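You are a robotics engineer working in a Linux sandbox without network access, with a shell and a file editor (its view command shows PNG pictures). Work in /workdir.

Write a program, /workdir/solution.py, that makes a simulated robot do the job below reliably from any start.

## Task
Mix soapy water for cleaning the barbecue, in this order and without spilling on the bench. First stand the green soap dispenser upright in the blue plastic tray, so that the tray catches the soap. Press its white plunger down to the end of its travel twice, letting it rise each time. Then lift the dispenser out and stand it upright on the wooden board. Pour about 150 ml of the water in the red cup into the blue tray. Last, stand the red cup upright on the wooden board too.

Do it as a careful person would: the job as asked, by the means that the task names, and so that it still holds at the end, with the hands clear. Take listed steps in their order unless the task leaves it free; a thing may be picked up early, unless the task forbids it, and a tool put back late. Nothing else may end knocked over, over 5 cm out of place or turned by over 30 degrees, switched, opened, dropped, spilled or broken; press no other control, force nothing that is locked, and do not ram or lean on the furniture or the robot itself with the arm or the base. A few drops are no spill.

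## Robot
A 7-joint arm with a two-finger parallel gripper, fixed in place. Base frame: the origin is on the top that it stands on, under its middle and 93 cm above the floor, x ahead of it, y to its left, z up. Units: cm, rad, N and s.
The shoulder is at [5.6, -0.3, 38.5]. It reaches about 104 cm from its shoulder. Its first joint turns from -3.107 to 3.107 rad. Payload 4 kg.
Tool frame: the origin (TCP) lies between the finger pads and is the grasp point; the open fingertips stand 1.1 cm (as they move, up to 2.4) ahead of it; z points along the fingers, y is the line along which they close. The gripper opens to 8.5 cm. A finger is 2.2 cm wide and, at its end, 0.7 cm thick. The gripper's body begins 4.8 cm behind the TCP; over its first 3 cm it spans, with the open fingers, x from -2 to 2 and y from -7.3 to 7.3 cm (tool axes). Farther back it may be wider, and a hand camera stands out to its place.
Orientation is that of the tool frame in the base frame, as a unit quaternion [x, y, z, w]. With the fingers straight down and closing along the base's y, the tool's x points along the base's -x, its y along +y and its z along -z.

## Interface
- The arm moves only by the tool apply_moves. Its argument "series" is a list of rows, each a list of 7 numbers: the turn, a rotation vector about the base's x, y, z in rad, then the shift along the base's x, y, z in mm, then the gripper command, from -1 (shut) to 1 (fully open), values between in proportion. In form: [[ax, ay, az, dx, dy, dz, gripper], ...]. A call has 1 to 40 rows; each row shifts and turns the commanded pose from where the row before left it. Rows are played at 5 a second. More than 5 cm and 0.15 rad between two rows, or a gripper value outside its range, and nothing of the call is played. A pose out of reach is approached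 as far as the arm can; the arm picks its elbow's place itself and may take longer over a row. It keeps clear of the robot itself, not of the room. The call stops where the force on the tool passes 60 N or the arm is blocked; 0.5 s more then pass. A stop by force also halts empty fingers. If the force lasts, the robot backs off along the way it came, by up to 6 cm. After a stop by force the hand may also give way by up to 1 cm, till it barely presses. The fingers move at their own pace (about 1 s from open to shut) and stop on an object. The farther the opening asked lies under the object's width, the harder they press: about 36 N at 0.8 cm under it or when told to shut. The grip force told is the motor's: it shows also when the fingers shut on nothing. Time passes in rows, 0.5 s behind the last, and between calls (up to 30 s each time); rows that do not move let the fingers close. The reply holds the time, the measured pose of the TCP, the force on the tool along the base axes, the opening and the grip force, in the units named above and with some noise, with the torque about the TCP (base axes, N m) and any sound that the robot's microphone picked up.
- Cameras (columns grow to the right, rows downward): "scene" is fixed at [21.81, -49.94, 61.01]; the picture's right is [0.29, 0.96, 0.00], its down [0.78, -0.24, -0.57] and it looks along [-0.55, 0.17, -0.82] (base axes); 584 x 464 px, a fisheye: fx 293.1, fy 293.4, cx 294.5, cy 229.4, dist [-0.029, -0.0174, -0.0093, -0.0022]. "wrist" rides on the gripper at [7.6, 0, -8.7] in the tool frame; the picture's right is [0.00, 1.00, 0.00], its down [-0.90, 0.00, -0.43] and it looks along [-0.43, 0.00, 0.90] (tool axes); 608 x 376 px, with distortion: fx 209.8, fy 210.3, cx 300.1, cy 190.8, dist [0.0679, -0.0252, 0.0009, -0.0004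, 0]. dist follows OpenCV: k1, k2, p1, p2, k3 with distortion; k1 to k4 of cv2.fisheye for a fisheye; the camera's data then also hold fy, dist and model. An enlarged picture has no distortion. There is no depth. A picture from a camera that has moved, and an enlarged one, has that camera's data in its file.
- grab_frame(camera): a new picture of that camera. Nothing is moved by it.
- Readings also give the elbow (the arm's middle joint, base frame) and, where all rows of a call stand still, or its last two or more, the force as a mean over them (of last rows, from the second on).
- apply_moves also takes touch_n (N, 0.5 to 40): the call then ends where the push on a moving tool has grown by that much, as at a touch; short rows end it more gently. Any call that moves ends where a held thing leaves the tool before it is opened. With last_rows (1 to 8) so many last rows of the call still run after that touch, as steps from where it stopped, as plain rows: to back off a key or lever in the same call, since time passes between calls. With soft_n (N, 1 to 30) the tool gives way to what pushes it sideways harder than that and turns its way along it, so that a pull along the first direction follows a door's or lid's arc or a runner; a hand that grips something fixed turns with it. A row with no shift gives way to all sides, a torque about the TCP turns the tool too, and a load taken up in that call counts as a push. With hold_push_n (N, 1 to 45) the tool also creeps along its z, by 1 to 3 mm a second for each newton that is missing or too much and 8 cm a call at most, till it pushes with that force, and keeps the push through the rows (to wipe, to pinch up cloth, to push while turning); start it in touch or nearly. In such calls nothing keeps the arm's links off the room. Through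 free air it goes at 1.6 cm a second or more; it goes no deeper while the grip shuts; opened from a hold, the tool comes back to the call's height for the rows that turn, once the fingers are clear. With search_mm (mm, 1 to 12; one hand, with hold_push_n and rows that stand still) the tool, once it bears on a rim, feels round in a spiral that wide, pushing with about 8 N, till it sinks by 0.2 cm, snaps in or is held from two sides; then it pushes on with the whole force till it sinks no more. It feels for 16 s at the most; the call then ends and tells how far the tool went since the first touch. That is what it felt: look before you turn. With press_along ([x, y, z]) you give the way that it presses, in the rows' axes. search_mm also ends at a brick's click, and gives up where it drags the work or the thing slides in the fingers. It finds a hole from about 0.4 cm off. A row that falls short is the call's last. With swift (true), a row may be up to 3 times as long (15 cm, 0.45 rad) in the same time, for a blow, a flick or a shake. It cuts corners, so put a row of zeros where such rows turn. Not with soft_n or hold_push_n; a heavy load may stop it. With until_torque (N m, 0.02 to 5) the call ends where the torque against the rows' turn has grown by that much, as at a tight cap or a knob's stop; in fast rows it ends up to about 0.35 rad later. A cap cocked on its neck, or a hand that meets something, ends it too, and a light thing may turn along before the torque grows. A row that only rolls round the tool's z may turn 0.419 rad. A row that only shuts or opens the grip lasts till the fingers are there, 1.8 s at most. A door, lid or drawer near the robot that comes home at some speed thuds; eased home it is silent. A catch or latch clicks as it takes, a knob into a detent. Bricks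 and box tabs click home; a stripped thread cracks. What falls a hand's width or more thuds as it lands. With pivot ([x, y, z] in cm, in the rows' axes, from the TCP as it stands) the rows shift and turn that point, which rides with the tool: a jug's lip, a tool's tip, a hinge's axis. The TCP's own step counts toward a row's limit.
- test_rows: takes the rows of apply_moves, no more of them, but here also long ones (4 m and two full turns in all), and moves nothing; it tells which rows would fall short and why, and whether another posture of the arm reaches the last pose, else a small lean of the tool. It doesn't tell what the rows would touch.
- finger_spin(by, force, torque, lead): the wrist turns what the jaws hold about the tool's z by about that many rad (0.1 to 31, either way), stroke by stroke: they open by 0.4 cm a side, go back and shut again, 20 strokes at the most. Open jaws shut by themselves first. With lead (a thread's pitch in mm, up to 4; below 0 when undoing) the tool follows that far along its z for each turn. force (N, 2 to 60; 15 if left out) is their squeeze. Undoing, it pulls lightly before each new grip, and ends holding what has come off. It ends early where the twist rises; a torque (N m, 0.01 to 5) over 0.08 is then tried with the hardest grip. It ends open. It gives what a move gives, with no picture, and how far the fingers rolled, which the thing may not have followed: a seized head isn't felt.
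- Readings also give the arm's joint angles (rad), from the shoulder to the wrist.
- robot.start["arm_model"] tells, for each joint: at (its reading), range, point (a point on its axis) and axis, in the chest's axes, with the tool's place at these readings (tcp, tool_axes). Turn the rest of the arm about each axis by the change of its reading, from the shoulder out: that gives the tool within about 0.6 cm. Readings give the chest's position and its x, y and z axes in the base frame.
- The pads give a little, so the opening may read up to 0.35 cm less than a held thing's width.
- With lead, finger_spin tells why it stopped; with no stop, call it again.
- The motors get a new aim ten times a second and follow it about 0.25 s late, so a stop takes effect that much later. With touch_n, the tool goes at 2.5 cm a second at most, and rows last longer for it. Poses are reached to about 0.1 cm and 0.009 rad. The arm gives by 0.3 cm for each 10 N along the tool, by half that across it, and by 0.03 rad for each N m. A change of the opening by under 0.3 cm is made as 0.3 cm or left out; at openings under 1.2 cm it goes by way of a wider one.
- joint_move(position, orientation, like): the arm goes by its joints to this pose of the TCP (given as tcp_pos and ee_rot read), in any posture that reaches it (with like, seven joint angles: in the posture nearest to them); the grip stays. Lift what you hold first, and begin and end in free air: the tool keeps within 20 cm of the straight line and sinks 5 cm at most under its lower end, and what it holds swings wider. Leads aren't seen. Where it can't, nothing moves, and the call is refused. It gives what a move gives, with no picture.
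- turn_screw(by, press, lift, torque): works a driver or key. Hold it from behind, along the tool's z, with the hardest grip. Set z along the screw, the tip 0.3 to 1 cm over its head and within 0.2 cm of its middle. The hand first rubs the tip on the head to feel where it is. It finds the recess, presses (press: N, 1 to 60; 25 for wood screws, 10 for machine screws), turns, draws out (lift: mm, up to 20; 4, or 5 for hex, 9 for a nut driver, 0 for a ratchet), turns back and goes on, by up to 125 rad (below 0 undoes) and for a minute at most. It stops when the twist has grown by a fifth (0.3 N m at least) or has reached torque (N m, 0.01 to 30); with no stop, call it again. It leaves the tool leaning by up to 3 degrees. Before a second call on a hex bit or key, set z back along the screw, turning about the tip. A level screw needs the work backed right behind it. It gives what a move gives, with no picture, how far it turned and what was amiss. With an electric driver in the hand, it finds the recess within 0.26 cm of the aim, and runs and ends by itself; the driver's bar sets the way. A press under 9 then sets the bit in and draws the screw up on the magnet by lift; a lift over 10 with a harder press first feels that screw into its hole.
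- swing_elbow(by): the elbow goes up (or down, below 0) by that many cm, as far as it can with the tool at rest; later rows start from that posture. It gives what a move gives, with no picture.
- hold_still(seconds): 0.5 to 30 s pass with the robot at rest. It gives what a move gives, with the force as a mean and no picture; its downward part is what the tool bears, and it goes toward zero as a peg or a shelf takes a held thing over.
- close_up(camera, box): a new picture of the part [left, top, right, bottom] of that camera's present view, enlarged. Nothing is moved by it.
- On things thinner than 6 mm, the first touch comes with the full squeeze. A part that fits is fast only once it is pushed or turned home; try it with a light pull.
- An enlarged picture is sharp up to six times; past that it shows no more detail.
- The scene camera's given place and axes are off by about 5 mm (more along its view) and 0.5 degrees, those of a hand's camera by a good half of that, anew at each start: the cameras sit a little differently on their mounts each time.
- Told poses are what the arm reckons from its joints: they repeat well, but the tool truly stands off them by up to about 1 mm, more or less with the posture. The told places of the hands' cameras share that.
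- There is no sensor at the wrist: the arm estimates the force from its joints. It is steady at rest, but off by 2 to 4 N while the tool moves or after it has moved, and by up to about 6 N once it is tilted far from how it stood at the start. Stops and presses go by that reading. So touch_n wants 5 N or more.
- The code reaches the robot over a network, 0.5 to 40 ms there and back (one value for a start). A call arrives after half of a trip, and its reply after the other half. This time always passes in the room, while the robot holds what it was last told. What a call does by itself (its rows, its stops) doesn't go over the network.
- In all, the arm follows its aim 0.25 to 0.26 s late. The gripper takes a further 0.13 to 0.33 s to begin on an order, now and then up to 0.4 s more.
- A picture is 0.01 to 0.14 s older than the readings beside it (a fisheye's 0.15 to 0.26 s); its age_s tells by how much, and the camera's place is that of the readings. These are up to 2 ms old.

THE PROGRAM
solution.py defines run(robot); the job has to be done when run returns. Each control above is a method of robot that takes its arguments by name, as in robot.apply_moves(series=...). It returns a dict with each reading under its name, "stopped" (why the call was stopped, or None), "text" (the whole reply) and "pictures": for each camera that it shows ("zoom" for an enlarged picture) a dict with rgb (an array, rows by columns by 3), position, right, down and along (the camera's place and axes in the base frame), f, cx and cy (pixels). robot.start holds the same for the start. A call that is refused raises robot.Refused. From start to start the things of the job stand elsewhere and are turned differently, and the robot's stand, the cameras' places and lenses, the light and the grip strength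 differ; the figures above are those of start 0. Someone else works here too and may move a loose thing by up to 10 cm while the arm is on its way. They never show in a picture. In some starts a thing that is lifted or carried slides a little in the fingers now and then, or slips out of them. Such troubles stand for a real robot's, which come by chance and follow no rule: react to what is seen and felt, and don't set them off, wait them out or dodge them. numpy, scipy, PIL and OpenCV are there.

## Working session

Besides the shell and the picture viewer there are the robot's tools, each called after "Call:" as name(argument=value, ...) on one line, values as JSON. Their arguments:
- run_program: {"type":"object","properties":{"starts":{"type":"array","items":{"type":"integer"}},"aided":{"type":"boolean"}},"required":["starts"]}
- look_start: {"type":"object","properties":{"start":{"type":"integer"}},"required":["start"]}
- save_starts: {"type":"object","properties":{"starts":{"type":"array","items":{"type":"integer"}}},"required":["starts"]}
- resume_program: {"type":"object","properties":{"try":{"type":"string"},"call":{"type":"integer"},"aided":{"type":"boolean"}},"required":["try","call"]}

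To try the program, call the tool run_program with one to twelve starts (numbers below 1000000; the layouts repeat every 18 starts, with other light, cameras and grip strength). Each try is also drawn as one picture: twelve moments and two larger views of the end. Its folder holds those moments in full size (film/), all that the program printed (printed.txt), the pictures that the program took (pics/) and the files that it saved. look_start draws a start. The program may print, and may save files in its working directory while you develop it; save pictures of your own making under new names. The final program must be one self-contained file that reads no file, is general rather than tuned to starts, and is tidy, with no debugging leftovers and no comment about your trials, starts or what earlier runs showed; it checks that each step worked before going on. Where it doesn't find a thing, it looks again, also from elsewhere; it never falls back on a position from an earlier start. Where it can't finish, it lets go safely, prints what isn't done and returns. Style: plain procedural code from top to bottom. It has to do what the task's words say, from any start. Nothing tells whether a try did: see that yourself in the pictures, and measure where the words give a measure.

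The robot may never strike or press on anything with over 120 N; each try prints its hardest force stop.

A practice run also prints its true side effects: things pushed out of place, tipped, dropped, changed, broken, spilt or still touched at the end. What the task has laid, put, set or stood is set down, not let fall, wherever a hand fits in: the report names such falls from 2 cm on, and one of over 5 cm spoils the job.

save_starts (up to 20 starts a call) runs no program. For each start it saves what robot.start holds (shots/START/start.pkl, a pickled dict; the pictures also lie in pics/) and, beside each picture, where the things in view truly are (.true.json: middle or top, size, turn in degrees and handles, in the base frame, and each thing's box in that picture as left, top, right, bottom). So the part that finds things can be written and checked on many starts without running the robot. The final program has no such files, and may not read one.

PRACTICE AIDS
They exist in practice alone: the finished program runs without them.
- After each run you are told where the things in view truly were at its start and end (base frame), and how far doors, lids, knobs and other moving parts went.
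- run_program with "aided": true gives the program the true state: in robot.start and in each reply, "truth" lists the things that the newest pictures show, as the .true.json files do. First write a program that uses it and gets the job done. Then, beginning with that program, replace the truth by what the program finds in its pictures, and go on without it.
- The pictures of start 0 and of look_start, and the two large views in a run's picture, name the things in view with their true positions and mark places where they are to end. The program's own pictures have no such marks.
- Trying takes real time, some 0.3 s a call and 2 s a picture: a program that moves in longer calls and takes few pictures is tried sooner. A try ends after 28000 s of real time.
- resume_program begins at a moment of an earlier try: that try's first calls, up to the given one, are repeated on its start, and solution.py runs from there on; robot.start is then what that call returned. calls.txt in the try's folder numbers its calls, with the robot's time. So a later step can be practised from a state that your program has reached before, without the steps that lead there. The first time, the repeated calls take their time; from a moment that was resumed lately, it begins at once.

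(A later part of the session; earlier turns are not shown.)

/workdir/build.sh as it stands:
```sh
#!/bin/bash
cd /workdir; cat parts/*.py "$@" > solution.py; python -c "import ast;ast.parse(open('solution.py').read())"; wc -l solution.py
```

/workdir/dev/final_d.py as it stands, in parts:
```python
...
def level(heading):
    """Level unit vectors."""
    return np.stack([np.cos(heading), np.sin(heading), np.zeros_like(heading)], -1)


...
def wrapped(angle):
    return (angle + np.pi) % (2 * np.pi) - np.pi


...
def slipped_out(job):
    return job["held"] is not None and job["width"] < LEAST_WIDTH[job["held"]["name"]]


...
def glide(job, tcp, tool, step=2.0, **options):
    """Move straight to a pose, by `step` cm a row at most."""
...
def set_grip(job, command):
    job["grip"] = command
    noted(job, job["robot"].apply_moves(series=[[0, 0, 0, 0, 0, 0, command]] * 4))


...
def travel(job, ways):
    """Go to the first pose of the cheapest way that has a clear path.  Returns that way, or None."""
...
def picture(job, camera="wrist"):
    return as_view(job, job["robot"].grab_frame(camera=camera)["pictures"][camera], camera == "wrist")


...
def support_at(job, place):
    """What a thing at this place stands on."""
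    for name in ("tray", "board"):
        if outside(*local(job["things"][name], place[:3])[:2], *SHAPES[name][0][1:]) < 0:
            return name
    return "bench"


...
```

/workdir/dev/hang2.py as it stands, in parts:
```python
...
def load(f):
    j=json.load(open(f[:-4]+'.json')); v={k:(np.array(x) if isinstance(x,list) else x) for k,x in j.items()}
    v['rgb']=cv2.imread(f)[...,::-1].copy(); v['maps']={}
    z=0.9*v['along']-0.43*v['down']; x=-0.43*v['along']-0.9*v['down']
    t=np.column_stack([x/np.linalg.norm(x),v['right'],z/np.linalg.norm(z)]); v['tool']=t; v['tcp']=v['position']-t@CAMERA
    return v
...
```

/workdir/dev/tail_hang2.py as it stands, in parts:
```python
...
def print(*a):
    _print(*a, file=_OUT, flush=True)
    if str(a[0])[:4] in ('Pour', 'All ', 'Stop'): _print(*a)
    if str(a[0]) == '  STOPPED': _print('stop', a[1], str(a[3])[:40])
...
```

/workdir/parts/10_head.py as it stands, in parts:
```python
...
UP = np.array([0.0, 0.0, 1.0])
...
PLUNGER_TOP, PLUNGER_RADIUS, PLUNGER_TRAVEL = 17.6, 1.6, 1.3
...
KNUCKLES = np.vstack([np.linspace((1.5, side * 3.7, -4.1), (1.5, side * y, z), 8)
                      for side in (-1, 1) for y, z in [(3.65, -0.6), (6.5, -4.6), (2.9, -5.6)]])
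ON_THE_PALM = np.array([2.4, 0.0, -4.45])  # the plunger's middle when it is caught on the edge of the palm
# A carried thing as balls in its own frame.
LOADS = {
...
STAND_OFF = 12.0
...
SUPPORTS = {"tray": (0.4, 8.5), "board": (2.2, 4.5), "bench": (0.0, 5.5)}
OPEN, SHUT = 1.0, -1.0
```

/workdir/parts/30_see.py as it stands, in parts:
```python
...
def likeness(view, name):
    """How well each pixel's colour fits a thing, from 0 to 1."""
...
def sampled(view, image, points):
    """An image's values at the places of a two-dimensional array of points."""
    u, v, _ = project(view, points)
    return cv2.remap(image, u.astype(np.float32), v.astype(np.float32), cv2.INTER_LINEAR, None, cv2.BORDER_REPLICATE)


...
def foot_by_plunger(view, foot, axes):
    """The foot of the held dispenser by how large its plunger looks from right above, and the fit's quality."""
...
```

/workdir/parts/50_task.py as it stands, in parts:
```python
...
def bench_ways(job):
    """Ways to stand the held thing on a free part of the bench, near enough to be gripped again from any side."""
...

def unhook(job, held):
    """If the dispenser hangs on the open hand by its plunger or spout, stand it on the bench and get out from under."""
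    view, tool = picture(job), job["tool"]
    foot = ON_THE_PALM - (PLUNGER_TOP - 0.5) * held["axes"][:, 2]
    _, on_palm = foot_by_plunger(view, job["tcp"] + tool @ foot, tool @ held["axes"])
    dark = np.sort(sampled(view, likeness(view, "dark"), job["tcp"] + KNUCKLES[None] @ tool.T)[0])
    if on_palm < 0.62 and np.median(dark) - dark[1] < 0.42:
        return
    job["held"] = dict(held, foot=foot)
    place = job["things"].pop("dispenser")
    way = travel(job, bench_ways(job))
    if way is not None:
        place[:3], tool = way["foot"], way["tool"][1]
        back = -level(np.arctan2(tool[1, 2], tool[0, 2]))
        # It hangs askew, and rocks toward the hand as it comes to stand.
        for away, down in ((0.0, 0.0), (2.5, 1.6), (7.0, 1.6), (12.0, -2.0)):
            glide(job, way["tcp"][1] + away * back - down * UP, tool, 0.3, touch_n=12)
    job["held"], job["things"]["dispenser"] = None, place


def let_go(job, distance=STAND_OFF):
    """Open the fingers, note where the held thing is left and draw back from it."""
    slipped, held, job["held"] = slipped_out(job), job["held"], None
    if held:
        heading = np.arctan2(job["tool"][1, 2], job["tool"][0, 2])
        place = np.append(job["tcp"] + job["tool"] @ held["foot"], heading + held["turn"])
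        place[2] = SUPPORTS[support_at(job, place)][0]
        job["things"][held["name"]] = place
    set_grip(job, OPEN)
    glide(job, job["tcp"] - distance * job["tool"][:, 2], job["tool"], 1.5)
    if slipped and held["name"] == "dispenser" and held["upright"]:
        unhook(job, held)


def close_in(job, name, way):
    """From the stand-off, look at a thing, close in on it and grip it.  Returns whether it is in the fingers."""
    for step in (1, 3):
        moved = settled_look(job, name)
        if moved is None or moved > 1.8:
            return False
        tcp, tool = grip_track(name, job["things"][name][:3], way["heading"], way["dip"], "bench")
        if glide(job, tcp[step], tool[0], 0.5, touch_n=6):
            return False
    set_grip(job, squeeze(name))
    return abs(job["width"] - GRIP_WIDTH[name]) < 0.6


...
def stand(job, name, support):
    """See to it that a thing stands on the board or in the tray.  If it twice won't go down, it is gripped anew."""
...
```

```bash
cd /workdir && cp parts/50_task.py dev/task_old.py && python - <<'E'
p='parts/50_task.py'; s=open(p).read()
old=s[s.index('def unhook'):s.index('def let_go')]
new='''def unhook(job, held):
    """If the dispenser hangs on the open hand by its plunger or spout, stand it on the bench and get out from under.

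    It hangs askew and rocks toward the catch as it comes to stand.  The hand follows: aside, back and down.
    """
    view, tool = picture(job), job["tool"]
    foot = ON_THE_PALM - (PLUNGER_TOP - 0.5) * held["axes"][:, 2]
    dark = np.sort(sampled(view, likeness(view, "dark"), job["tcp"] + KNUCKLES[None] @ tool.T)[0])
    if foot_by_plunger(view, job["tcp"] + tool @ foot, tool @ held["axes"])[1] > 0.62:
        moves = [(0, 0, 0), (0, 2.5, 1.6), (0, 7, 1.6), (0, 12, -2)]
    elif np.median(dark) - dark[1] > 0.42:
        foot = held["axes"] @ BY_THE_SPOUT
        moves = [(0, 0, 0), (6, 0, 0.3), (9, 0, 1.1), (11, 0, 2.6), (11, 0, 4.6), (11, 8, 4.6), (11, 14, 1)]
    else:
        return
    job["held"] = dict(held, foot=foot)
    place = job["things"].pop("dispenser")
    way = travel(job, bench_ways(job))
    if way is not None:
        place[:3], tool = way["foot"], way["tool"][1]
        heading = np.arctan2(tool[1, 2], tool[0, 2])
        for move in np.array(moves) @ [level(heading + held["turn"]), -level(heading), -UP]:
            glide(job, way["tcp"][1] + move, tool, 0.3, touch_n=12)
    job["held"], job["things"]["dispenser"] = None, place


'''
open(p,'w').write(s.replace(old,new))
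p='parts/10_head.py'; s=open(p).read()
s=s.replace('''# A carried thing as balls''','''BY_THE_SPOUT = np.array([9.0, 0.0, -15.9])  # from the TCP to where it comes to stand when it hangs on a finger
# A carried thing as balls''')
s=s.replace("# from the TCP to where it comes to stand when it hangs on a finger","# from the TCP to the foot of a dispenser that hangs on a finger")
open(p,'w').write(s)
E
./build.sh dev/tail_hang2.py
```

```text
1663 solution.py
```

Call:
run_program(starts=[610,586,577,574], aided=true)

```text
start 610: the program ran to its end; ended at 204 s after 132 calls; force stops 0; side effects: none; picture: runs/056_start610/film.png
truly, at the start (base frame, cm): dish soap dispenser middle [46.2, -18.0, 6.6], turned -17.0 degrees; blue plastic tray middle [49.8, -41.8, 2.8], turned 126.0 degrees; dish soap pump middle [45.8, -19.2, 16.5], slid to -0.0 (shut 0.0, open 1.3); wooden board middle [76.9, -69.3, 1.1], turned 161.0 degrees; plastic cup middle [25.7, -21.3, 5.0], turned -45.0 degrees
truly, at the end (base frame, cm): dish soap dispenser middle [46.7, -19.1, 6.6], turned 6.0 degrees; blue plastic tray middle [49.8, -41.8, 2.8], turned 126.0 degrees; dish soap pump middle [46.8, -20.3, 16.5], slid to -0.0 (shut 0.0, open 1.3); wooden board middle [76.9, -69.3, 1.1], turned 161.0 degrees; plastic cup middle [25.7, -21.3, 5.0], turned -45.0 degrees; washing-up liquid middle [23.3, 12.0, 11.3], turned 45.0 degrees
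truly, parts that move: dish soap pump slides from 0 (shut) to 13 (open) mm: -0 at the start, -0 to -0 on the way, -0 at the end
spout dip 42 turn -118; caught tcp 15.4 tilt 0 foot 0.0; after tcp 20.6 tilt 0 foot 0.0; regripped tcp 13.1 tilt 1 foot 5.5;

start 586: the program ran to its end; ended at 203 s after 120 calls; force stops 0; side effects: none; picture: runs/056_start586/film.png
truly, at the start (base frame, cm): dish soap dispenser middle [47.9, 0.1, 6.6], turned 166.0 degrees; blue plastic tray middle [49.1, 24.6, 2.8], turned 89.0 degrees; dish soap pump middle [48.2, 1.3, 16.5], slid to -0.0 (shut 0.0, open 1.3); wooden board middle [82.8, 11.6, 1.1], turned 140.0 degrees; plastic cup middle [32.8, 29.9, 5.0], turned -69.0 degrees
truly, at the end (base frame, cm): dish soap dispenser middle [21.2, 14.0, 6.6], turned -153.0 degrees; blue plastic tray middle [49.0, 25.3, 2.8], turned 89.0 degrees; dish soap pump middle [20.6, 15.1, 16.5], slid to -0.0 (shut 0.0, open 1.3); wooden board middle [82.8, 11.6, 1.1], turned 140.0 degrees; plastic cup middle [32.8, 29.9, 5.0], turned -69.0 degrees; washing-up liquid middle [-5.0, 34.0, 11.3], turned 90.0 degrees
truly, parts that move: dish soap pump slides from 0 (shut) to 13 (open) mm: -0 at the start, -0 to -0 on the way, -0 at the end
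spout dip 33 turn 126; caught tcp 15.2 tilt 20 foot -0.1; HANGS tcp 19.6 tilt 37 foot 3.5; after tcp 14.8 tilt 0 foot 0.0; regripped tcp 13.1 tilt 0 foot 5.5;

start 577: the program ran to its end; ended at 336 s after 204 calls; force stops 0; side effects: none; picture: runs/056_start577/film.png
truly, at the start (base frame, cm): dish soap dispenser middle [21.1, 31.6, 6.6], turned 127.0 degrees; blue plastic tray middle [25.2, 53.4, 2.8], turned -124.0 degrees; dish soap pump middle [22.1, 32.4, 16.5], slid to -0.0 (shut 0.0, open 1.3); wooden board middle [64.8, 69.2, 1.1], turned 18.0 degrees; plastic cup middle [5.1, 36.8, 5.0], turned 118.0 degrees
truly, at the end (base frame, cm): dish soap dispenser middle [38.0, 36.2, 6.6], turned 155.0 degrees; blue plastic tray middle [25.2, 53.4, 2.8], turned -125.0 degrees; dish soap pump middle [38.5, 37.3, 16.5], slid to -0.0 (shut 0.0, open 1.3); wooden board middle [64.8, 69.2, 1.1], turned 18.0 degrees; plastic cup middle [5.1, 36.8, 5.0], turned 118.0 degrees
truly, parts that move: dish soap pump slides from 0 (shut) to 13 (open) mm: -0 at the start, -0 to -0 on the way, -0 at the end
spout dip 27 turn -94; caught tcp 15.2 tilt 5 foot 0.0; HANGS tcp 18.8 tilt 28 foot 1.9; after tcp 14.9 tilt 90 foot -1.0; HANGS tcp 15.9 tilt 90 foot 11.5; regripped tcp 13.2 tilt 0 foot 5.5;

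start 574: the program ran to its end; ended at 230 s after 135 calls; force stops 0; side effects: soap bottle tipped; blue tray was pushed out of place; soap pump is still touched; picture: runs/056_start574/film.png
truly, at the start (base frame, cm): dish soap dispenser middle [46.2, -18.0, 6.6], turned -17.0 degrees; blue plastic tray middle [49.9, -41.8, 2.8], turned 126.0 degrees; dish soap pump middle [45.8, -19.2, 16.5], slid to -0.0 (shut 0.0, open 1.3); wooden board middle [76.9, -69.3, 1.1], turned 161.0 degrees; plastic cup middle [25.7, -21.3, 5.0], turned -45.0 degrees
truly, at the end (base frame, cm): dish soap dispenser middle [26.4, 22.6, 27.3], turned 51.0 degrees; blue plastic tray middle [52.7, -47.0, 2.8], turned 137.0 degrees; dish soap pump middle [31.7, 26.7, 34.6], slid to -0.0 (shut 0.0, open 1.3); wooden board middle [76.9, -69.3, 1.1], turned 161.0 degrees; plastic cup middle [25.7, -21.3, 5.0], turned -45.0 degrees; washing-up liquid middle [23.3, 12.0, 11.3], turned 45.0 degrees
truly, parts that move: dish soap pump slides from 0 (shut) to 13 (open) mm: -0 at the start, -0 to -0 on the way, -0 at the end
spout dip 33 turn -126; caught tcp 15.2 tilt 20 foot -0.3; HANGS tcp 19.6 tilt 38 foot 3.7; after tcp 14.7 tilt 13 foot -0.2; spout Stopped: did not find the dispenser. Not done: stand the dispenser in the tray; press its plunger twice; stand the dispenser on the board; pour the water into the tray; stand the cup on the board.
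```

```bash
cd /workdir && grep -v "route\|look \|spout " runs/056_start574/debug.txt | cut -c1-200 | sed -n 10,24p; python - <<'E'
import pickle,numpy as np
np.set_printoptions(precision=1,suppress=True,linewidth=200)
for r in ('056_start574','056_start577','056_start586'):
    L=pickle.load(open(f'runs/{r}/log.pkl','rb')); k0=None
    idx=[i for i,(n,name,k,rep) in enumerate(L['log']) if k.get('touch_n')==12]
    print(r)
    for i in idx:
        n,name,k,rep=L['log'][i]; T=[t for t in rep.get('truth',[]) if 'dispenser' in t['name']]
        print(n,rep['clock'],np.array(rep['tcp_pos']),np.array(rep['wrist_force']),(rep['stopped'] or '')[:30],T and (T[0]['centre'],T[0]['tilt']))
E
```

```text
[ 24  39.5s] travel [] -> {'cost': 0.85} tcp [ 34.19 -20.2   39.46] w 8.51 q [-0.8  -0.04  0.18  2.04 -0.47  1.01  1.38] 0.1s
[ 25  39.5s] stances n=302 best 23.76 0.0s
[ 31  51.7s] travel [] -> {'dip': 0.58, 'turn': 4.08, 'heading': 0.35, 'cost': 26.69} tcp [ 36.37 -21.44  14.16] w 8.51 q [-1.07  1.01  0.41  2.31  1.6  -1.33  0.16] 0.5s
[ 36  59.9s] close_in ['dispenser'] -> True tcp [ 45.97 -18.16   7.6 ] w 7.52 q [-0.86  1.18  0.23  2.22  1.25 -1.27  0.19] 0.3s
[ 38  61.6s] load grip 7.6 foot z 5.6 true 5.5 tilt 1
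[ 38  61.6s] lift [] -> True tcp [ 46.   -18.12  13.21] w 7.52 q [-0.85  1.02  0.26  2.28  1.32 -1.25  0.09] 0.1s
[ 38  61.6s] take ['dispenser'] -> True tcp [ 46.   -18.12  13.21] w 7.52 q [-0.85  1.02  0.26  2.28  1.32 -1.25  0.09] 1.5s
[ 39  61.6s] load grip 7.7 foot z 5.5 true 5.5 tilt 1
[ 42  67.2s] lower [] -> True tcp [ 46.03 -18.14   7.64] w 7.52 q [-0.87  1.18  0.23  2.21  1.25 -1.27  0.19] 0.1s
[ 52  85.5s] travel [] -> {'cost': 0.7} tcp [41.14 -8.66 21.31] w 8.48 q [-0.95  0.78  0.01  2.08  2.14 -1.14 -0.28] 4.6s
[ 59 113.1s] let_go [] -> None tcp [ 38.66 -30.86  14.71] w 8.48 q [-1.13  1.12  0.16  1.38  2.33 -1.53 -0.41] 4.9s
[ 63 118.1s] travel [] -> {'cost': 1.03} tcp [ 39.23 -26.54  30.8 ] w 8.45 q [-0.4   0.61  0.89  1.66  2.37 -1.49 -0.6 ] 0.1s
[ 69 127.2s] travel [] -> {'cost': 2.43} tcp [ 20.07 -31.18  27.61] w 8.48 q [-1.45  0.72  0.46  1.86  2.31 -1.59 -0.27] 0.2s
[ 77 140.4s] travel [] -> {'cost': 1.88} tcp [34.06  1.62 34.25] w 8.48 q [ 0.4   0.12 -0.44  2.26  0.78  1.17 -2.35] 0.1s
   toppled [ 22.65 -35.29   5.79] [0.3  0.23 0.92] q0.14 3.5s true [28.4, 0.5, 26.3] 36 pump [30.7, -3.8, 35.0]
056_start574
53 89.8 [41.1 -8.7 16. ] [-1.4  1.3 -0.2]  ([44.3, -13.9, 7.6], 38)
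54 94.6 [ 43.7 -14.2  15.7] [-0.8  1.1  3.3]  ([46.5, -18.4, 7.5], 33)
55 97.3 [ 44.7 -16.9  14.7] [-0.6  1.   4.5]  ([46.6, -19.8, 7.5], 22)
56 99.7 [ 45.6 -18.8  13.3] [-1.   0.7  3.4]  ([46.8, -20.8, 7.3], 15)
57 101.6 [ 46.  -18.9  12.6] [-1.1 -0.4  1.9] stopped in row 7: the force on ([46.9, -20.8, 7.3], 14)
58 107.7 [ 41.5 -25.6  11.5] [0.2 2.1 2.2]  ([43.6, -24.2, 6.6], 0)
59 113.1 [ 38.7 -30.9  14.7] [-1.9  1.3  0.5]  ([41.9, -31.3, 7.2], 13)
056_start577
92 147.3 [34.5 41.  15.8] [ 1.1 -0.6  1.6]  ([33.1, 41.8, 3.8], 90)
93 151.9 [34.1 35.  15.7] [ 0.1  0.9 -0.2]  ([33.1, 41.8, 3.8], 90)
94 154.6 [33.9 32.  14.8] [-0.2 -2.5 -0.7]  ([33.1, 41.8, 3.8], 90)
95 156.9 [33.8 29.9 13.3] [1.1 0.2 0.5]  ([33.1, 41.8, 3.8], 90)
96 158.8 [33.7 30.  11.3] [ 1.  -2.8 -0.9]  ([33.1, 41.8, 3.8], 90)
97 164.8 [25.6 30.  11.2] [ 1.  -0.2  0.1]  ([33.1, 41.8, 3.8], 90)
98 169.9 [19.8 30.  15. ] [ 1.3 -0.4 -1.1]  ([33.1, 41.8, 3.8], 90)
056_start586
62 100.5 [37.9 -5.3 16. ] [-1.5 -0.3 -2.1]  ([43.0, -3.0, 7.5], 37)
63 105.2 [42.6 -1.8 15.6] [-1.6 -1.1 -2.3]  ([46.1, -0.7, 7.5], 26)
64 107.9 [45.2 -0.  14.8] [-2.4 -1.  -0.7]  ([47.2, 0.0, 7.4], 17)
65 110.2 [46.7  1.2 13.4] [-0.3 -0.5  1.1]  ([47.8, 0.6, 7.1], 10)
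66 112.3 [47.1  1.3 12.3] [-1.5 -0.3 -0.5] stopped in row 7: the force on ([48.7, 0.7, 6.6], 0)
67 118.2 [46.8  9.1 11.3] [-1.2 -0.6  1. ]  ([48.7, 0.7, 6.6], 0)
68 123.5 [46.8 15.1 14.7] [-1.7  0.   0.2]  ([48.7, 0.7, 6.6], 0)
```

```bash
cd /workdir && python - <<'E'
p='parts/50_task.py'; s=open(p).read()
s=s.replace("(11, 0, 2.6), (11, 0, 4.6), (11, 8, 4.6), (11, 14, 1)]","(11, 0, 3.4), (11, 3, 5), (11, 5, 7.5), (11, 14, 7.5)]")
old=s[s.index('def let_go'):s.index('def close_in')]
new='''def let_go(job, distance=STAND_OFF):
    """Open the fingers, note where the held thing is left and draw back from it."""
    may_hang = slipped_out(job) and job["held"]["name"] == "dispenser" and job["held"]["upright"]
    held, job["held"], heading = job["held"], None, np.arctan2(job["tool"][1, 2], job["tool"][0, 2])
    if held:
        place = np.append(job["tcp"] + job["tool"] @ held["foot"], heading + held["turn"])
        place[2] = SUPPORTS[support_at(job, place)][0]
        job["things"][held["name"]] = place
    set_grip(job, OPEN)
    if may_hang and abs(wrapped(held["turn"])) > 1.3:  # the spout may have come down on a finger
        glide(job, np.minimum(job["tcp"], [np.inf, np.inf, place[2] + 11.5]), job["tool"], 0.4, touch_n=8)
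        glide(job, job["tcp"] - 4 * level(heading), job["tool"], 0.5)
    glide(job, job["tcp"] - distance * job["tool"][:, 2], job["tool"], 1.5)
    if may_hang:
        unhook(job, held)


'''
open(p,'w').write(s.replace(old,new))
E
./build.sh dev/tail_hang2.py
```

```text
1666 solution.py
```

Call:
run_program(starts=[586,577,574,568], aided=true)

```text
start 586: the program ran to its end; ended at 195 s after 120 calls; force stops 0; side effects: none; picture: runs/057_start586/film.png
truly, at the start (base frame, cm): dish soap dispenser middle [47.9, 0.1, 6.6], turned 166.0 degrees; blue plastic tray middle [49.1, 24.6, 2.8], turned 89.0 degrees; dish soap pump middle [48.2, 1.3, 16.5], slid to -0.0 (shut 0.0, open 1.3); wooden board middle [82.8, 11.6, 1.1], turned 140.0 degrees; plastic cup middle [32.8, 29.9, 5.0], turned -69.0 degrees
truly, at the end (base frame, cm): dish soap dispenser middle [45.1, 0.0, 6.6], turned 0.0 degrees; blue plastic tray middle [49.1, 24.9, 2.8], turned 88.0 degrees; dish soap pump middle [45.1, -1.2, 16.5], slid to -0.0 (shut 0.0, open 1.3); wooden board middle [82.8, 11.6, 1.1], turned 140.0 degrees; plastic cup middle [32.8, 29.9, 5.0], turned -69.0 degrees
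truly, parts that move: dish soap pump slides from 0 (shut) to 13 (open) mm: -0 at the start, -0 to 0.3 on the way, -0 at the end
spout dip 33 turn 126; caught tcp 15.3 tilt 22 foot -0.1; after tcp 18.0 tilt 7 foot -0.2; regripped tcp 13.1 tilt 0 foot 5.6;

start 577: the program ran to its end; ended at 194 s after 120 calls; force stops 0; side effects: none; picture: runs/057_start577/film.png
truly, at the start (base frame, cm): dish soap dispenser middle [21.1, 31.6, 6.6], turned 127.0 degrees; blue plastic tray middle [25.2, 53.4, 2.8], turned -124.0 degrees; dish soap pump middle [22.1, 32.4, 16.5], slid to -0.0 (shut 0.0, open 1.3); wooden board middle [64.8, 69.2, 1.1], turned 18.0 degrees; plastic cup middle [5.1, 36.8, 5.0], turned 118.0 degrees
truly, at the end (base frame, cm): dish soap dispenser middle [29.4, 27.7, 6.6], turned 123.0 degrees; blue plastic tray middle [25.2, 53.4, 2.8], turned -124.0 degrees; dish soap pump middle [30.4, 28.3, 16.5], slid to -0.0 (shut 0.0, open 1.3); wooden board middle [64.8, 69.2, 1.1], turned 18.0 degrees; plastic cup middle [5.1, 36.8, 5.0], turned 118.0 degrees; washing-up liquid middle [-18.3, 17.0, 11.3], turned 135.0 degrees
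truly, parts that move: dish soap pump slides from 0 (shut) to 13 (open) mm: -0 at the start, -0 to -0 on the way, -0 at the end
spout dip 27 turn -94; caught tcp 15.3 tilt 6 foot 0.0; after tcp 15.8 tilt 0 foot 0.0; regripped tcp 13.0 tilt 0 foot 5.5;

start 574: the program ran to its end; ended at 195 s after 108 calls; force stops 0; side effects: none; picture: runs/057_start574/film.png
truly, at the start (base frame, cm): dish soap dispenser middle [46.2, -18.0, 6.6], turned -17.0 degrees; blue plastic tray middle [49.9, -41.8, 2.8], turned 126.0 degrees; dish soap pump middle [45.8, -19.2, 16.5], slid to -0.0 (shut 0.0, open 1.3); wooden board middle [76.9, -69.3, 1.1], turned 161.0 degrees; plastic cup middle [25.7, -21.3, 5.0], turned -45.0 degrees
truly, at the end (base frame, cm): dish soap dispenser middle [39.9, -21.7, 6.6], turned 10.0 degrees; blue plastic tray middle [49.9, -41.8, 2.8], turned 126.0 degrees; dish soap pump middle [40.1, -22.9, 16.5], slid to -0.0 (shut 0.0, open 1.3); wooden board middle [76.9, -69.3, 1.1], turned 161.0 degrees; plastic cup middle [25.7, -21.3, 5.0], turned -45.0 degrees; washing-up liquid middle [23.3, 12.0, 11.3], turned 45.0 degrees
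truly, parts that move: dish soap pump slides from 0 (shut) to 13 (open) mm: -0 at the start, -0 to -0 on the way, -0 at the end
spout dip 33 turn -126; caught tcp 15.2 tilt 20 foot -0.2; HANGS tcp 16.7 tilt 32 foot 0.5; after tcp 8.4 tilt 0 foot 0.0; regripped tcp 13.2 tilt 0 foot 5.2;

start 568: the program ran to its end; ended at 153 s after 94 calls; force stops 0; side effects: soap bottle tipped; blue tray was pushed out of place; soap pump was pressed out of turn; picture: runs/057_start568/film.png
truly, at the start (base frame, cm): dish soap dispenser middle [47.9, 0.1, 6.6], turned 166.0 degrees; blue plastic tray middle [49.1, 24.6, 2.8], turned 89.0 degrees; dish soap pump middle [48.2, 1.3, 16.5], slid to -0.0 (shut 0.0, open 1.3); wooden board middle [82.8, 11.6, 1.1], turned 140.0 degrees; plastic cup middle [32.8, 29.9, 5.0], turned -69.0 degrees
truly, at the end (base frame, cm): dish soap dispenser middle [55.0, 15.0, 3.8], turned 119.0 degrees; blue plastic tray middle [49.9, 30.6, 2.8], turned 93.0 degrees; dish soap pump middle [63.0, 20.8, 3.2], slid to -0.0 (shut 0.0, open 1.3); wooden board middle [82.8, 11.6, 1.1], turned 140.0 degrees; plastic cup middle [32.8, 29.9, 5.0], turned -69.0 degrees
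truly, parts that move: dish soap pump slides from 0 (shut) to 13 (open) mm: -0 at the start, -0 to 3.6 on the way, -0 at the end
spout dip 27 turn 116; caught tcp 15.1 tilt 27 foot -0.1; HANGS tcp 18.1 tilt 11 foot 2.7; after tcp 12.2 tilt 90 foot -0.3; Stopped: found no way to the toppled dispenser. Not done: stand the dispenser in the tray; press its plunger twice; stand the dispenser on the board; pour the water into the tray; stand the cup on the board.
```

```bash
cd /workdir && ./build.sh dev/tail_hang.py
```

```text
1653 solution.py
```

Call:
run_program(starts=[576,583,590], aided=true)

```text
start 576: the program ran to its end; ended at 196 s after 119 calls; force stops 0; side effects: none; picture: runs/058_start576/film.png
truly, at the start (base frame, cm): dish soap dispenser middle [5.4, 32.6, 6.6], turned -31.0 degrees; blue plastic tray middle [25.7, -12.6, 2.8], turned -171.0 degrees; dish soap pump middle [4.8, 31.5, 16.5], slid to -0.0 (shut 0.0, open 1.3); wooden board middle [18.2, -54.5, 1.1], turned -151.0 degrees; plastic cup middle [16.7, 28.0, 5.0], turned 10.0 degrees
truly, at the end (base frame, cm): dish soap dispenser middle [-2.0, 63.0, 6.6], turned -99.0 degrees; blue plastic tray middle [25.7, -12.6, 2.8], turned -171.0 degrees; dish soap pump middle [-3.2, 63.2, 16.5], slid to -0.0 (shut 0.0, open 1.3); wooden board middle [18.2, -54.5, 1.1], turned -151.0 degrees; plastic cup middle [16.7, 28.0, 5.0], turned 10.0 degrees; washing-up liquid middle [25.0, 49.2, 11.3], turned 0.0 degrees
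truly, parts that move: dish soap pump slides from 0 (shut) to 13 (open) mm: -0 at the start, -0 to -0 on the way, -0 at the end
dip 42 turn 0; caught tcp 12.8 tilt 10 foot 0.5; HANGS tcp 18.1 tilt 7 foot 5.8; after tcp 14.3 tilt 0 foot 0.0; regripped tcp 13.2 tilt 0 foot 5.5;

start 583: the program ran to its end; ended at 206 s after 123 calls; force stops 0; side effects: spilled 4 ml or g; soap pump was pressed out of turn; picture: runs/058_start583/film.png
truly, at the start (base frame, cm): dish soap dispenser middle [1.9, 49.2, 6.6], turned 119.0 degrees; blue plastic tray middle [28.1, 13.7, 2.8], turned 132.0 degrees; dish soap pump middle [3.0, 49.8, 16.5], slid to -0.0 (shut 0.0, open 1.3); wooden board middle [17.3, -35.9, 1.1], turned 167.0 degrees; plastic cup middle [21.1, 44.0, 5.0], turned -91.0 degrees
truly, at the end (base frame, cm): dish soap dispenser middle [-1.9, 51.0, 6.6], turned 142.0 degrees; blue plastic tray middle [28.1, 13.7, 2.8], turned 132.0 degrees; dish soap pump middle [-1.1, 51.9, 16.5], slid to -0.0 (shut 0.0, open 1.3); wooden board middle [17.3, -35.9, 1.1], turned 167.0 degrees; plastic cup middle [21.1, 44.0, 5.0], turned -91.0 degrees; washing-up liquid middle [28.5, 65.0, 11.3], turned 0.0 degrees
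truly, parts that move: dish soap pump slides from 0 (shut) to 13 (open) mm: -0 at the start, -0 to 11.7 on the way, -0 at the end
dip 48 turn 18; caught tcp 12.5 tilt 7 foot 0.4; HANGS tcp 18.5 tilt 10 foot 6.1; after tcp 14.4 tilt 25 foot -0.6; regripped tcp 13.6 tilt 0 foot 5.5;

start 590: the program ran to its end; ended at 147 s after 97 calls; force stops 0; side effects: none; picture: runs/058_start590/film.png
truly, at the start (base frame, cm): dish soap dispenser middle [20.2, 34.2, 6.6], turned -167.0 degrees; blue plastic tray middle [28.9, 13.7, 2.8], turned -175.0 degrees; dish soap pump middle [19.9, 35.4, 16.5], slid to -0.0 (shut 0.0, open 1.3); wooden board middle [3.2, -36.3, 1.1], turned 111.0 degrees; plastic cup middle [18.5, 45.7, 5.0], turned 62.0 degrees; washing-up liquid middle [25.0, 65.2, 11.3], turned 0.0 degrees
truly, at the end (base frame, cm): dish soap dispenser middle [26.0, 31.2, 6.6], turned 148.0 degrees; blue plastic tray middle [28.9, 13.7, 2.8], turned -175.0 degrees; dish soap pump middle [26.7, 32.3, 16.5], slid to -0.0 (shut 0.0, open 1.3); wooden board middle [3.2, -36.3, 1.1], turned 111.0 degrees; plastic cup middle [18.5, 45.7, 5.0], turned 62.0 degrees; washing-up liquid middle [25.0, 65.2, 11.3], turned 0.0 degrees
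truly, parts that move: dish soap pump slides from 0 (shut) to 13 (open) mm: -0 at the start, -0 to 0.8 on the way, -0 at the end
dip 33 turn 94; caught tcp 13.2 tilt 5 foot 0.5; after tcp 16.4 tilt 0 foot 0.0; regripped tcp 13.1 tilt 0 foot 5.5;
```

```bash
cd /workdir && cat > dev/hang6.py <<'E'
import pickle,sys,numpy as np
np.set_printoptions(precision=1,suppress=True,linewidth=200)
for r in sys.argv[1:]:
    L=pickle.load(open(f'runs/{r}/log.pkl','rb'))
    idx=[i for i,(n,name,k,rep) in enumerate(L['log']) if k.get('touch_n')==12]
    print(r)
    for i in range(idx[0]-1,idx[-1]+3):
        n,name,k,rep=L['log'][i]; T=[t for t in rep.get('truth',[]) if 'dispenser' in t['name']]; P=[t for t in rep.get('truth',[]) if 'pump' in t['name']]
        print(n,name[:6],rep['clock'],np.array(rep['tcp_pos']),np.array(rep['wrist_force']),(rep['stopped'] or '')[:18],T and (T[0]['centre'],T[0]['tilt']),P and T and round(np.linalg.norm(np.subtract(P[0]['centre'],T[0]['centre'])),1))
E
python dev/hang6.py 058_start583 058_start576; sed -n '/^_carry/,/^_bw/p' dev/tail_hang.py
```

```text
058_start583
79 joint_ 133.1 [ 6.  51.6 17.7] [-0.6  1.6 -0.7]  ([-0.5, 48.0, 6.6], 0) 10.0
80 apply_ 137.7 [ 6.  51.6 13.3] [ 0.  -1.1  7.1] stopped in row 19: ([-0.5, 48.1, 6.6], 0) 9.1
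81 apply_ 139.4 [ 5.6 51.5 13.2] [-0.9 -1.2  8.1] stopped in row 6:  ([-0.9, 47.9, 6.6], 1) 9.0
82 apply_ 141.7 [ 4.4 50.9 13.2] [-1.  -0.2  8.4] stopped in row 9:  ([-2.2, 47.3, 6.7], 1) 9.0
83 apply_ 149.2 [-4.4 45.8 14.4] [ 0.3  1.3 11.6]  ([-7.3, 44.3, 7.5], 25) 8.8
84 hold_s 150.7 [-4.4 45.8 14.4] [ 0.2  1.3 11.7]  ([-7.3, 44.3, 7.5], 25) 8.8
_carry=carry; _N=[0]
def _truth(tag):
    job=_JOB['job']; picture(job); T=_TRUTH['dish soap dispenser']
    _print(tag,'tcp %.1f'%job['tcp'][2],'tilt',T['tilt'],'foot',T['foot_top_z'][0],end='; ')
def carry(job,support,next_ways):
    _N[0]+=1
    if _N[0]>1: _truth('regripped'); put_down(job); raise KeyboardInterrupt
    held=job['held']; tool=job['tool']; d=held['dip']; h=level(np.arctan2(tool[1,2],tool[0,2]))
    _print('dip %.0f turn %.0f'%(np.degrees(d),np.degrees(wrapped(held['turn']))),end='; ')
    lower(job,(job['tcp']+tool@held['foot'])*[1,1,0],tool); set_grip(job,OPEN)
    glide(job,np.append(job['tcp'][:2],15.7-1.6*np.cos(d)-4*np.sin(d)),tool,0.6)
    glide(job,job['tcp']+(0.8+4.5*np.cos(d)-2.2*np.sin(d))*h,tool,0.25)
    glide(job,job['tcp']+1.0*UP,tool,0.25); _truth('caught')
    job['width']=6.6; let_go(job,8.0); wait(job,1.0); _truth('after')
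_bw=bench_waysTraceback (most recent call last):
  File "/workdir/dev/hang6.py", line 9, in <module>
    print(n,name[:6],rep['clock'],np.array(rep['tcp_pos']),np.array(rep['wrist_force']),(rep['stopped'] or '')[:18],T and (T[0]['centre'],T[0]['tilt']),P and T and round(np.linalg.norm(np.subtract(P[0]['centre'],T[0]['centre'])),1))
                     ~~~^^^^^^^^^
KeyError: 'clock'
```

```bash
cd /workdir && python - <<'E'
p='parts/50_task.py'; s=open(p).read()
old=s[s.index('def unhook'):s.index('def let_go')]
new='''def caught_by(job, held):
    """The part by which the dispenser hangs on the open hand, if it does, and the place of its foot then."""
    view, tool = picture(job), job["tool"]
    foot = ON_THE_PALM - (PLUNGER_TOP - 0.5) * held["axes"][:, 2]
    if foot_by_plunger(view, job["tcp"] + tool @ foot, tool @ held["axes"])[1] > 0.62:
        return "plunger", foot
    dark = np.sort(sampled(view, likeness(view, "dark"), job["tcp"] + KNUCKLES[None] @ tool.T)[0])
    return ("spout", held["axes"] @ BY_THE_SPOUT) if np.median(dark) - dark[1] > 0.42 else (None, None)


def unhook(job, held):
    """If the dispenser hangs on the open hand, stand it on the bench and get out from under it."""
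    part, foot = caught_by(job, held)
    if part is None:
        return
    job["held"] = dict(held, foot=foot)
    place = job["things"].pop("dispenser")
    way = travel(job, bench_ways(job))
    if way is not None and caught_by(job, held)[0] == part:
        place[:3], tool = way["foot"], way["tool"][1]
        heading = np.arctan2(tool[1, 2], tool[0, 2])
        for move in np.array(UNHOOKING[part]) @ [level(heading + held["turn"]), -level(heading), -UP]:
            glide(job, way["tcp"][1] + move, tool, 0.3, touch_n=12)
    job["held"], job["things"]["dispenser"] = None, place


'''
open(p,'w').write(s.replace(old,new))
p='parts/10_head.py'; s=open(p).read()
s=s.replace('''# A carried thing as balls''','''# A hanging dispenser rocks toward the catch as it comes to stand, and the hand follows: along the spout, back, down.
UNHOOKING = {"plunger": [(0, 0, 0), (0, 2.5, 1.6), (0, 7, 1.6), (0, 12, -2)],
             "spout": [(0, 0, 0), (6, 0, 0.3), (9, 0, 1.1), (11, 0, 3.4), (11, 3, 5), (11, 5, 7.5), (11, 14, 7.5)]}
# A carried thing as balls''')
open(p,'w').write(s)
E
./build.sh dev/tail_hang.py
```

```text
1656 solution.py
```

Call:
run_program(starts=[583,601,578,584], aided=true)

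```text
start 583: the program ran to its end; ended at 254 s after 157 calls; force stops 0; side effects: none; picture: runs/059_start583/film.png
truly, at the start (base frame, cm): dish soap dispenser middle [1.9, 49.2, 6.6], turned 119.0 degrees; blue plastic tray middle [28.1, 13.7, 2.8], turned 132.0 degrees; dish soap pump middle [3.0, 49.8, 16.5], slid to -0.0 (shut 0.0, open 1.3); wooden board middle [17.3, -35.9, 1.1], turned 167.0 degrees; plastic cup middle [21.1, 44.0, 5.0], turned -91.0 degrees
truly, at the end (base frame, cm): dish soap dispenser middle [-1.9, 51.0, 6.6], turned -139.0 degrees; blue plastic tray middle [28.1, 13.7, 2.8], turned 132.0 degrees; dish soap pump middle [-2.7, 51.9, 16.5], slid to -0.0 (shut 0.0, open 1.3); wooden board middle [17.3, -35.9, 1.1], turned 167.0 degrees; plastic cup middle [21.1, 44.0, 5.0], turned -91.0 degrees; washing-up liquid middle [28.5, 65.0, 11.3], turned 0.0 degrees
truly, parts that move: dish soap pump slides from 0 (shut) to 13 (open) mm: -0 at the start, -0 to -0 on the way, -0 at the end
stop 51 stopped in row 6: the held thing left th
dip 42 turn -10; caught tcp 12.7 tilt 7 foot 0.4; HANGS tcp 18.1 tilt 7 foot 5.8; after tcp 14.3 tilt 0 foot 0.0; regripped tcp 13.2 tilt 1 foot 5.5;

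start 601: the program ran to its end; ended at 198 s after 129 calls; force stops 0; side effects: none; picture: runs/059_start601/film.png
truly, at the start (base frame, cm): dish soap dispenser middle [1.9, 49.2, 6.6], turned 119.0 degrees; blue plastic tray middle [28.1, 13.7, 2.8], turned 132.0 degrees; dish soap pump middle [3.0, 49.8, 16.5], slid to -0.0 (shut 0.0, open 1.3); wooden board middle [17.3, -35.9, 1.1], turned 167.0 degrees; plastic cup middle [21.1, 44.0, 5.0], turned -91.0 degrees
truly, at the end (base frame, cm): dish soap dispenser middle [-1.8, 51.0, 6.6], turned -140.0 degrees; blue plastic tray middle [28.1, 13.7, 2.8], turned 132.0 degrees; dish soap pump middle [-2.5, 52.0, 16.5], slid to -0.0 (shut 0.0, open 1.3); wooden board middle [17.3, -35.9, 1.1], turned 167.0 degrees; plastic cup middle [21.1, 44.0, 5.0], turned -91.0 degrees; washing-up liquid middle [28.5, 65.0, 11.3], turned 0.0 degrees
truly, parts that move: dish soap pump slides from 0 (shut) to 13 (open) mm: -0 at the start, -0 to -0 on the way, -0 at the end
dip 42 turn -12; caught tcp 12.7 tilt 7 foot 0.5; HANGS tcp 18.1 tilt 9 foot 5.7; after tcp 14.2 tilt 0 foot 0.0; regripped tcp 13.6 tilt 0 foot 5.5;

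start 578: the program ran to its end; ended at 168 s after 103 calls; force stops 0; side effects: none; picture: runs/059_start578/film.png
truly, at the start (base frame, cm): dish soap dispenser middle [28.8, -34.6, 6.6], turned -128.0 degrees; blue plastic tray middle [49.1, -39.0, 2.8], turned 62.0 degrees; dish soap pump middle [27.8, -33.8, 16.5], slid to -0.0 (shut 0.0, open 1.3); wooden board middle [72.8, -65.4, 1.1], turned -51.0 degrees; plastic cup middle [27.2, -13.0, 5.0], turned 14.0 degrees; washing-up liquid middle [24.6, 10.7, 11.3], turned 45.0 degrees
truly, at the end (base frame, cm): dish soap dispenser middle [29.5, -31.1, 6.6], turned -126.0 degrees; blue plastic tray middle [49.1, -39.0, 2.8], turned 62.0 degrees; dish soap pump middle [28.5, -30.4, 16.5], slid to -0.0 (shut 0.0, open 1.3); wooden board middle [72.8, -65.4, 1.1], turned -51.0 degrees; plastic cup middle [27.2, -13.0, 5.0], turned 14.0 degrees; washing-up liquid middle [24.6, 10.7, 11.3], turned 45.0 degrees
truly, parts that move: dish soap pump slides from 0 (shut) to 13 (open) mm: -0 at the start, -0 to 0.2 on the way, -0 at the end
dip 27 turn -66; caught tcp 13.4 tilt 7 foot 0.1; HANGS tcp 17.0 tilt 6 foot 3.8; after tcp 14.9 tilt 0 foot 0.0; regripped tcp 13.1 tilt 0 foot 5.5;

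start 584: the program ran to its end; ended at 136 s after 94 calls; force stops 0; side effects: none; picture: runs/059_start584/film.png
truly, at the start (base frame, cm): dish soap dispenser middle [26.9, 21.1, 6.6], turned 90.0 degrees; blue plastic tray middle [45.9, 25.1, 2.8], turned 134.0 degrees; dish soap pump middle [28.1, 21.1, 16.5], slid to -0.0 (shut 0.0, open 1.3); wooden board middle [84.1, 22.6, 1.1], turned 34.0 degrees; plastic cup middle [23.9, 32.3, 5.0], turned -36.0 degrees
truly, at the end (base frame, cm): dish soap dispenser middle [26.9, 19.1, 6.6], turned 122.0 degrees; blue plastic tray middle [45.9, 25.1, 2.8], turned 134.0 degrees; dish soap pump middle [28.0, 19.7, 16.5], slid to -0.0 (shut 0.0, open 1.3); wooden board middle [84.1, 22.6, 1.1], turned 34.0 degrees; plastic cup middle [23.9, 32.3, 5.0], turned -36.0 degrees
truly, parts that move: dish soap pump slides from 0 (shut) to 13 (open) mm: -0 at the start, -0 to 0.8 on the way, -0 at the end
dip 27 turn -110; caught tcp 13.4 tilt 6 foot 0.2; after tcp 16.1 tilt 0 foot 0.0; regripped tcp 13.1 tilt 1 foot 5.4;
```

```bash
cd /workdir && ./build.sh && cp solution.py dev/final_e.py && awk 'length>120{print FILENAME": "FNR}' solution.py; grep -n -i "pickle\|truth\|debug\|open(\|trial\|start [0-9]\|earlier run" solution.py; python - <<'E'
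import ast,builtins,re
src=open('/workdir/solution.py').read(); t=ast.parse(src)
top=set()
for n in t.body:
    if isinstance(n,ast.FunctionDef): top.add(n.name)
    elif isinstance(n,ast.Assign):
        for x in n.targets:
            for y in ast.walk(x):
                if isinstance(y,ast.Name): top.add(y.id)
used=[n.id for n in ast.walk(t) if isinstance(n,ast.Name) and isinstance(n.ctx,ast.Load)]
print('unused',[n for n in top if n not in used])
known=top|set(dir(builtins))|{'cv2','np','cdist','Rotation'}
for f in t.body:
    if isinstance(f,ast.FunctionDef):
        loc={n.id for n in ast.walk(f) if isinstance(n,ast.Name) and isinstance(n.ctx,ast.Store)}|{a.arg for a in ast.walk(f) if isinstance(a,ast.arg)}|{h.name for h in ast.walk(f) if isinstance(h,ast.ExceptHandler)}
        ld={n.id for n in ast.walk(f) if isinstance(n,ast.Name) and isinstance(n.ctx,ast.Load)}
        if ld-loc-known: print('undefined',f.name,ld-loc-known)
        if loc-ld-{'_',None}: print('unused local',f.name,loc-ld-{'_',None})
E
cat parts/60_pour.py
```

```text
1546 solution.py
unused ['run']
unused local board_ways {'turns'}
unused local pouring_ways {'turns'}


# ---------------------------------------------------------------- pouring

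def water_kept(lip, tilt):
    """The ml in the cup under a level plane that meets its wall at a height, for tilts of the cup."""
    z = np.linspace(*CUP_INSIDE[0], 400)
    radius = np.interp(z, *CUP_INSIDE)
    chord = (np.interp(lip, *CUP_INSIDE) - (lip - z) / np.tan(np.maximum(tilt, 1e-6))[..., None]) / radius
    angle = 2 * np.arccos(np.clip(chord, -1, 1))
    return (radius ** 2 * (angle - np.sin(angle)) / 2).mean(-1) * (z[-1] - z[0])


def seen_level(view, foot, axes):
    """The height at which the grey water meets the cup's red wall, and how clear that edge is."""
    heights = np.arange(0.6, 9.5, 0.04)
    ring = (np.interp(heights, *CUP_INSIDE) - 0.06)[:, None, None] * AROUND
    edge = ring + (heights[:, None] - ring @ axes[2] / axes[2, 2])[..., None] * UP
    eye = (view["position"] - foot) @ axes
    at_mouth = eye + (edge - eye) * (CUP_HEIGHT - eye[2]) / (edge[..., 2:] - eye[2])
    seen = np.linalg.norm(at_mouth[..., :2], axis=-1) < CUP_MOUTH - 0.3
    inner, outer = (sampled(view, likeness(view, "water"), foot + (edge + s * AROUND) @ axes.T) for s in (-0.08, 0.08))
    score = ((inner - outer) * seen).sum(1) / (seen.sum(1) + 3)
    return heights[score.argmax()], score.max()


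def cup_reading(view, rim, axes):
    """How well a cup with these axes fits the picture, the water's height in it, that edge's clarity and the axes."""
    foot, quality = held_foot(view, "cup", rim - CUP_HEIGHT * axes[:, 2], axes)
    return quality, *seen_level(view, foot, axes), axes


def water_in_cup(job, way):
    """The ml of water that the hand camera sees in the held cup, or None, and the cup's lean the way it will tip."""
    ahead, left = level(way["heading"]), level(way["heading"] + np.pi / 2)
    for _ in range(3):
        wait(job, 1.5)
        if slipped_out(job):
            break
        look_at_load(job)
        axes = job["tool"] @ job["held"]["axes"]
        rim = job["tcp"] + job["tool"] @ job["held"]["foot"] + CUP_HEIGHT * axes[:, 2]
        u, v, _ = project(job["view"], rim - axes[:, 2])
        box = np.clip([u - 130, v - 110, u + 130, v + 110], 0, 2 * job["view"]["rgb"].shape[1::-1]).astype(int)
        view = as_view(job, job["robot"].close_up(camera="wrist", box=box.tolist())["pictures"]["zoom"], True)
        for hinge, degrees in ((left, range(-14, 19, 2)), (ahead, range(-5, 6)), (left, range(-3, 4))):
            readings = [cup_reading(view, rim, spin(hinge, lean) @ axes) for lean in np.radians(degrees)]
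            quality, height, clarity, axes = max(readings, key=lambda reading: 3 * reading[0] + reading[2])
        if quality > 0.5 and clarity > 0.08:
            lean = np.arcsin(axes[:, 2] @ level(way["heading"] + way["side"]))
            # A lean of a degree or two is within the noise of the fit.
            return float(water_kept(height, 0.0)), lean * ramp(abs(lean), 0.04, 0.08)
    return None, 0.0


def pour_track(job, heading, side, dip, rim, tilts):
    """Poses that tip the cup about its lip, low over the middle of the tray.

    It tips toward `side` of the hand's heading; `rim` is the middle of its mouth in the tool frame.
    """
    upright, way = facing(-side, dip), heading + side
    tool = spin(UP, way)[..., None, :, :] @ spin([0, 1, 0], tilts) @ upright[..., None, :, :]
    lip = rim + CUP_MOUTH * upright[..., 0, :]
    over = job["things"]["tray"][:3] - 1.5 * level(way)[..., None, :] + np.outer(8 + CUP_HEIGHT * np.cos(tilts), UP)
    return over - (tool @ lip[..., None, :, None])[..., 0], tool


def pouring_ways(job, name, dips, turns=None):
    """Ways to pour into the tray and to go on to the board, for each dip of the grip."""
    dip, heading, side = combinations(np.unique(dips), HEADINGS, np.radians([-90, -45, 0, 45, 90]))
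    rim = np.array([GRIP_SHORT, 0, CUP_HEIGHT - GRIP_HEIGHT[name]]) @ facing(0.0, dip)
    tcp, tool = pour_track(job, heading, side, dip, rim, np.linspace(0, MOST_TILT, 8))
    crosswise = np.abs(np.sin(heading + side - job["things"]["tray"][3]))
    ways = stances(job, tcp, tool, 0.4 * crosswise, name, dip=dip, heading=heading, side=side)
    return chained(ways, board_ways(job, name, dips))


def tip(job, way, tilt):
    """Tip the cup over the tray, let the water run till it stops, and right the cup again.  Returns whether it did."""
    held = job["held"]
    rim = held["foot"] + CUP_HEIGHT * held["axes"][:, 2]
    tcp, tool = pour_track(job, way["heading"], way["side"], held["dip"], rim, np.linspace(0, tilt, 36))
    tipped = not glide(job, tcp[0], tool[0]) and not play(job, tcp[1:], tool[1:])
    if tipped:
        wait(job, 3.0)
    back = np.linalg.norm(tool - job["tool"], axis=(1, 2)).argmin()
    play(job, tcp[:back + 1:2][::-1], tool[:back + 1:2][::-1])
    return tipped


def pour(job):
    """Pour from the cup into the tray, measuring by the water's level before and after."""
    tilts, full, poured = np.linspace(MOST_TILT, 0, 150), None, False
    for _ in range(6):
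        way = carry(job, "tray", pouring_ways) if job["held"] or take(job, "cup", pouring_ways) else None
        left, lean = water_in_cup(job, way) if way else (None, 0.0)
        full, surplus = full or left, OVER_THE_LIP
        for _ in range(4):
            if left is None or full - left > POUR_ML - 12:
                break
            tilt = np.interp(full - POUR_ML - surplus, water_kept(CUP_HEIGHT, tilts), tilts) - lean
            poured = tip(job, way, tilt) or poured
            earlier, (left, lean) = lean, water_in_cup(job, way)
            if left is not None:
                surplus = min(left - water_kept(CUP_HEIGHT, tilt + min(lean, earlier)), surplus + 10)
        if left is not None and full - left > POUR_ML - 12:
            print(f"Poured about {full - left:.0f} of {full:.0f} ml.")
            return
        if poured:
            print("Poured by the cup's tilt; the level afterwards did not confirm the amount.")
            return
    raise RuntimeError("could not measure out the water")
```

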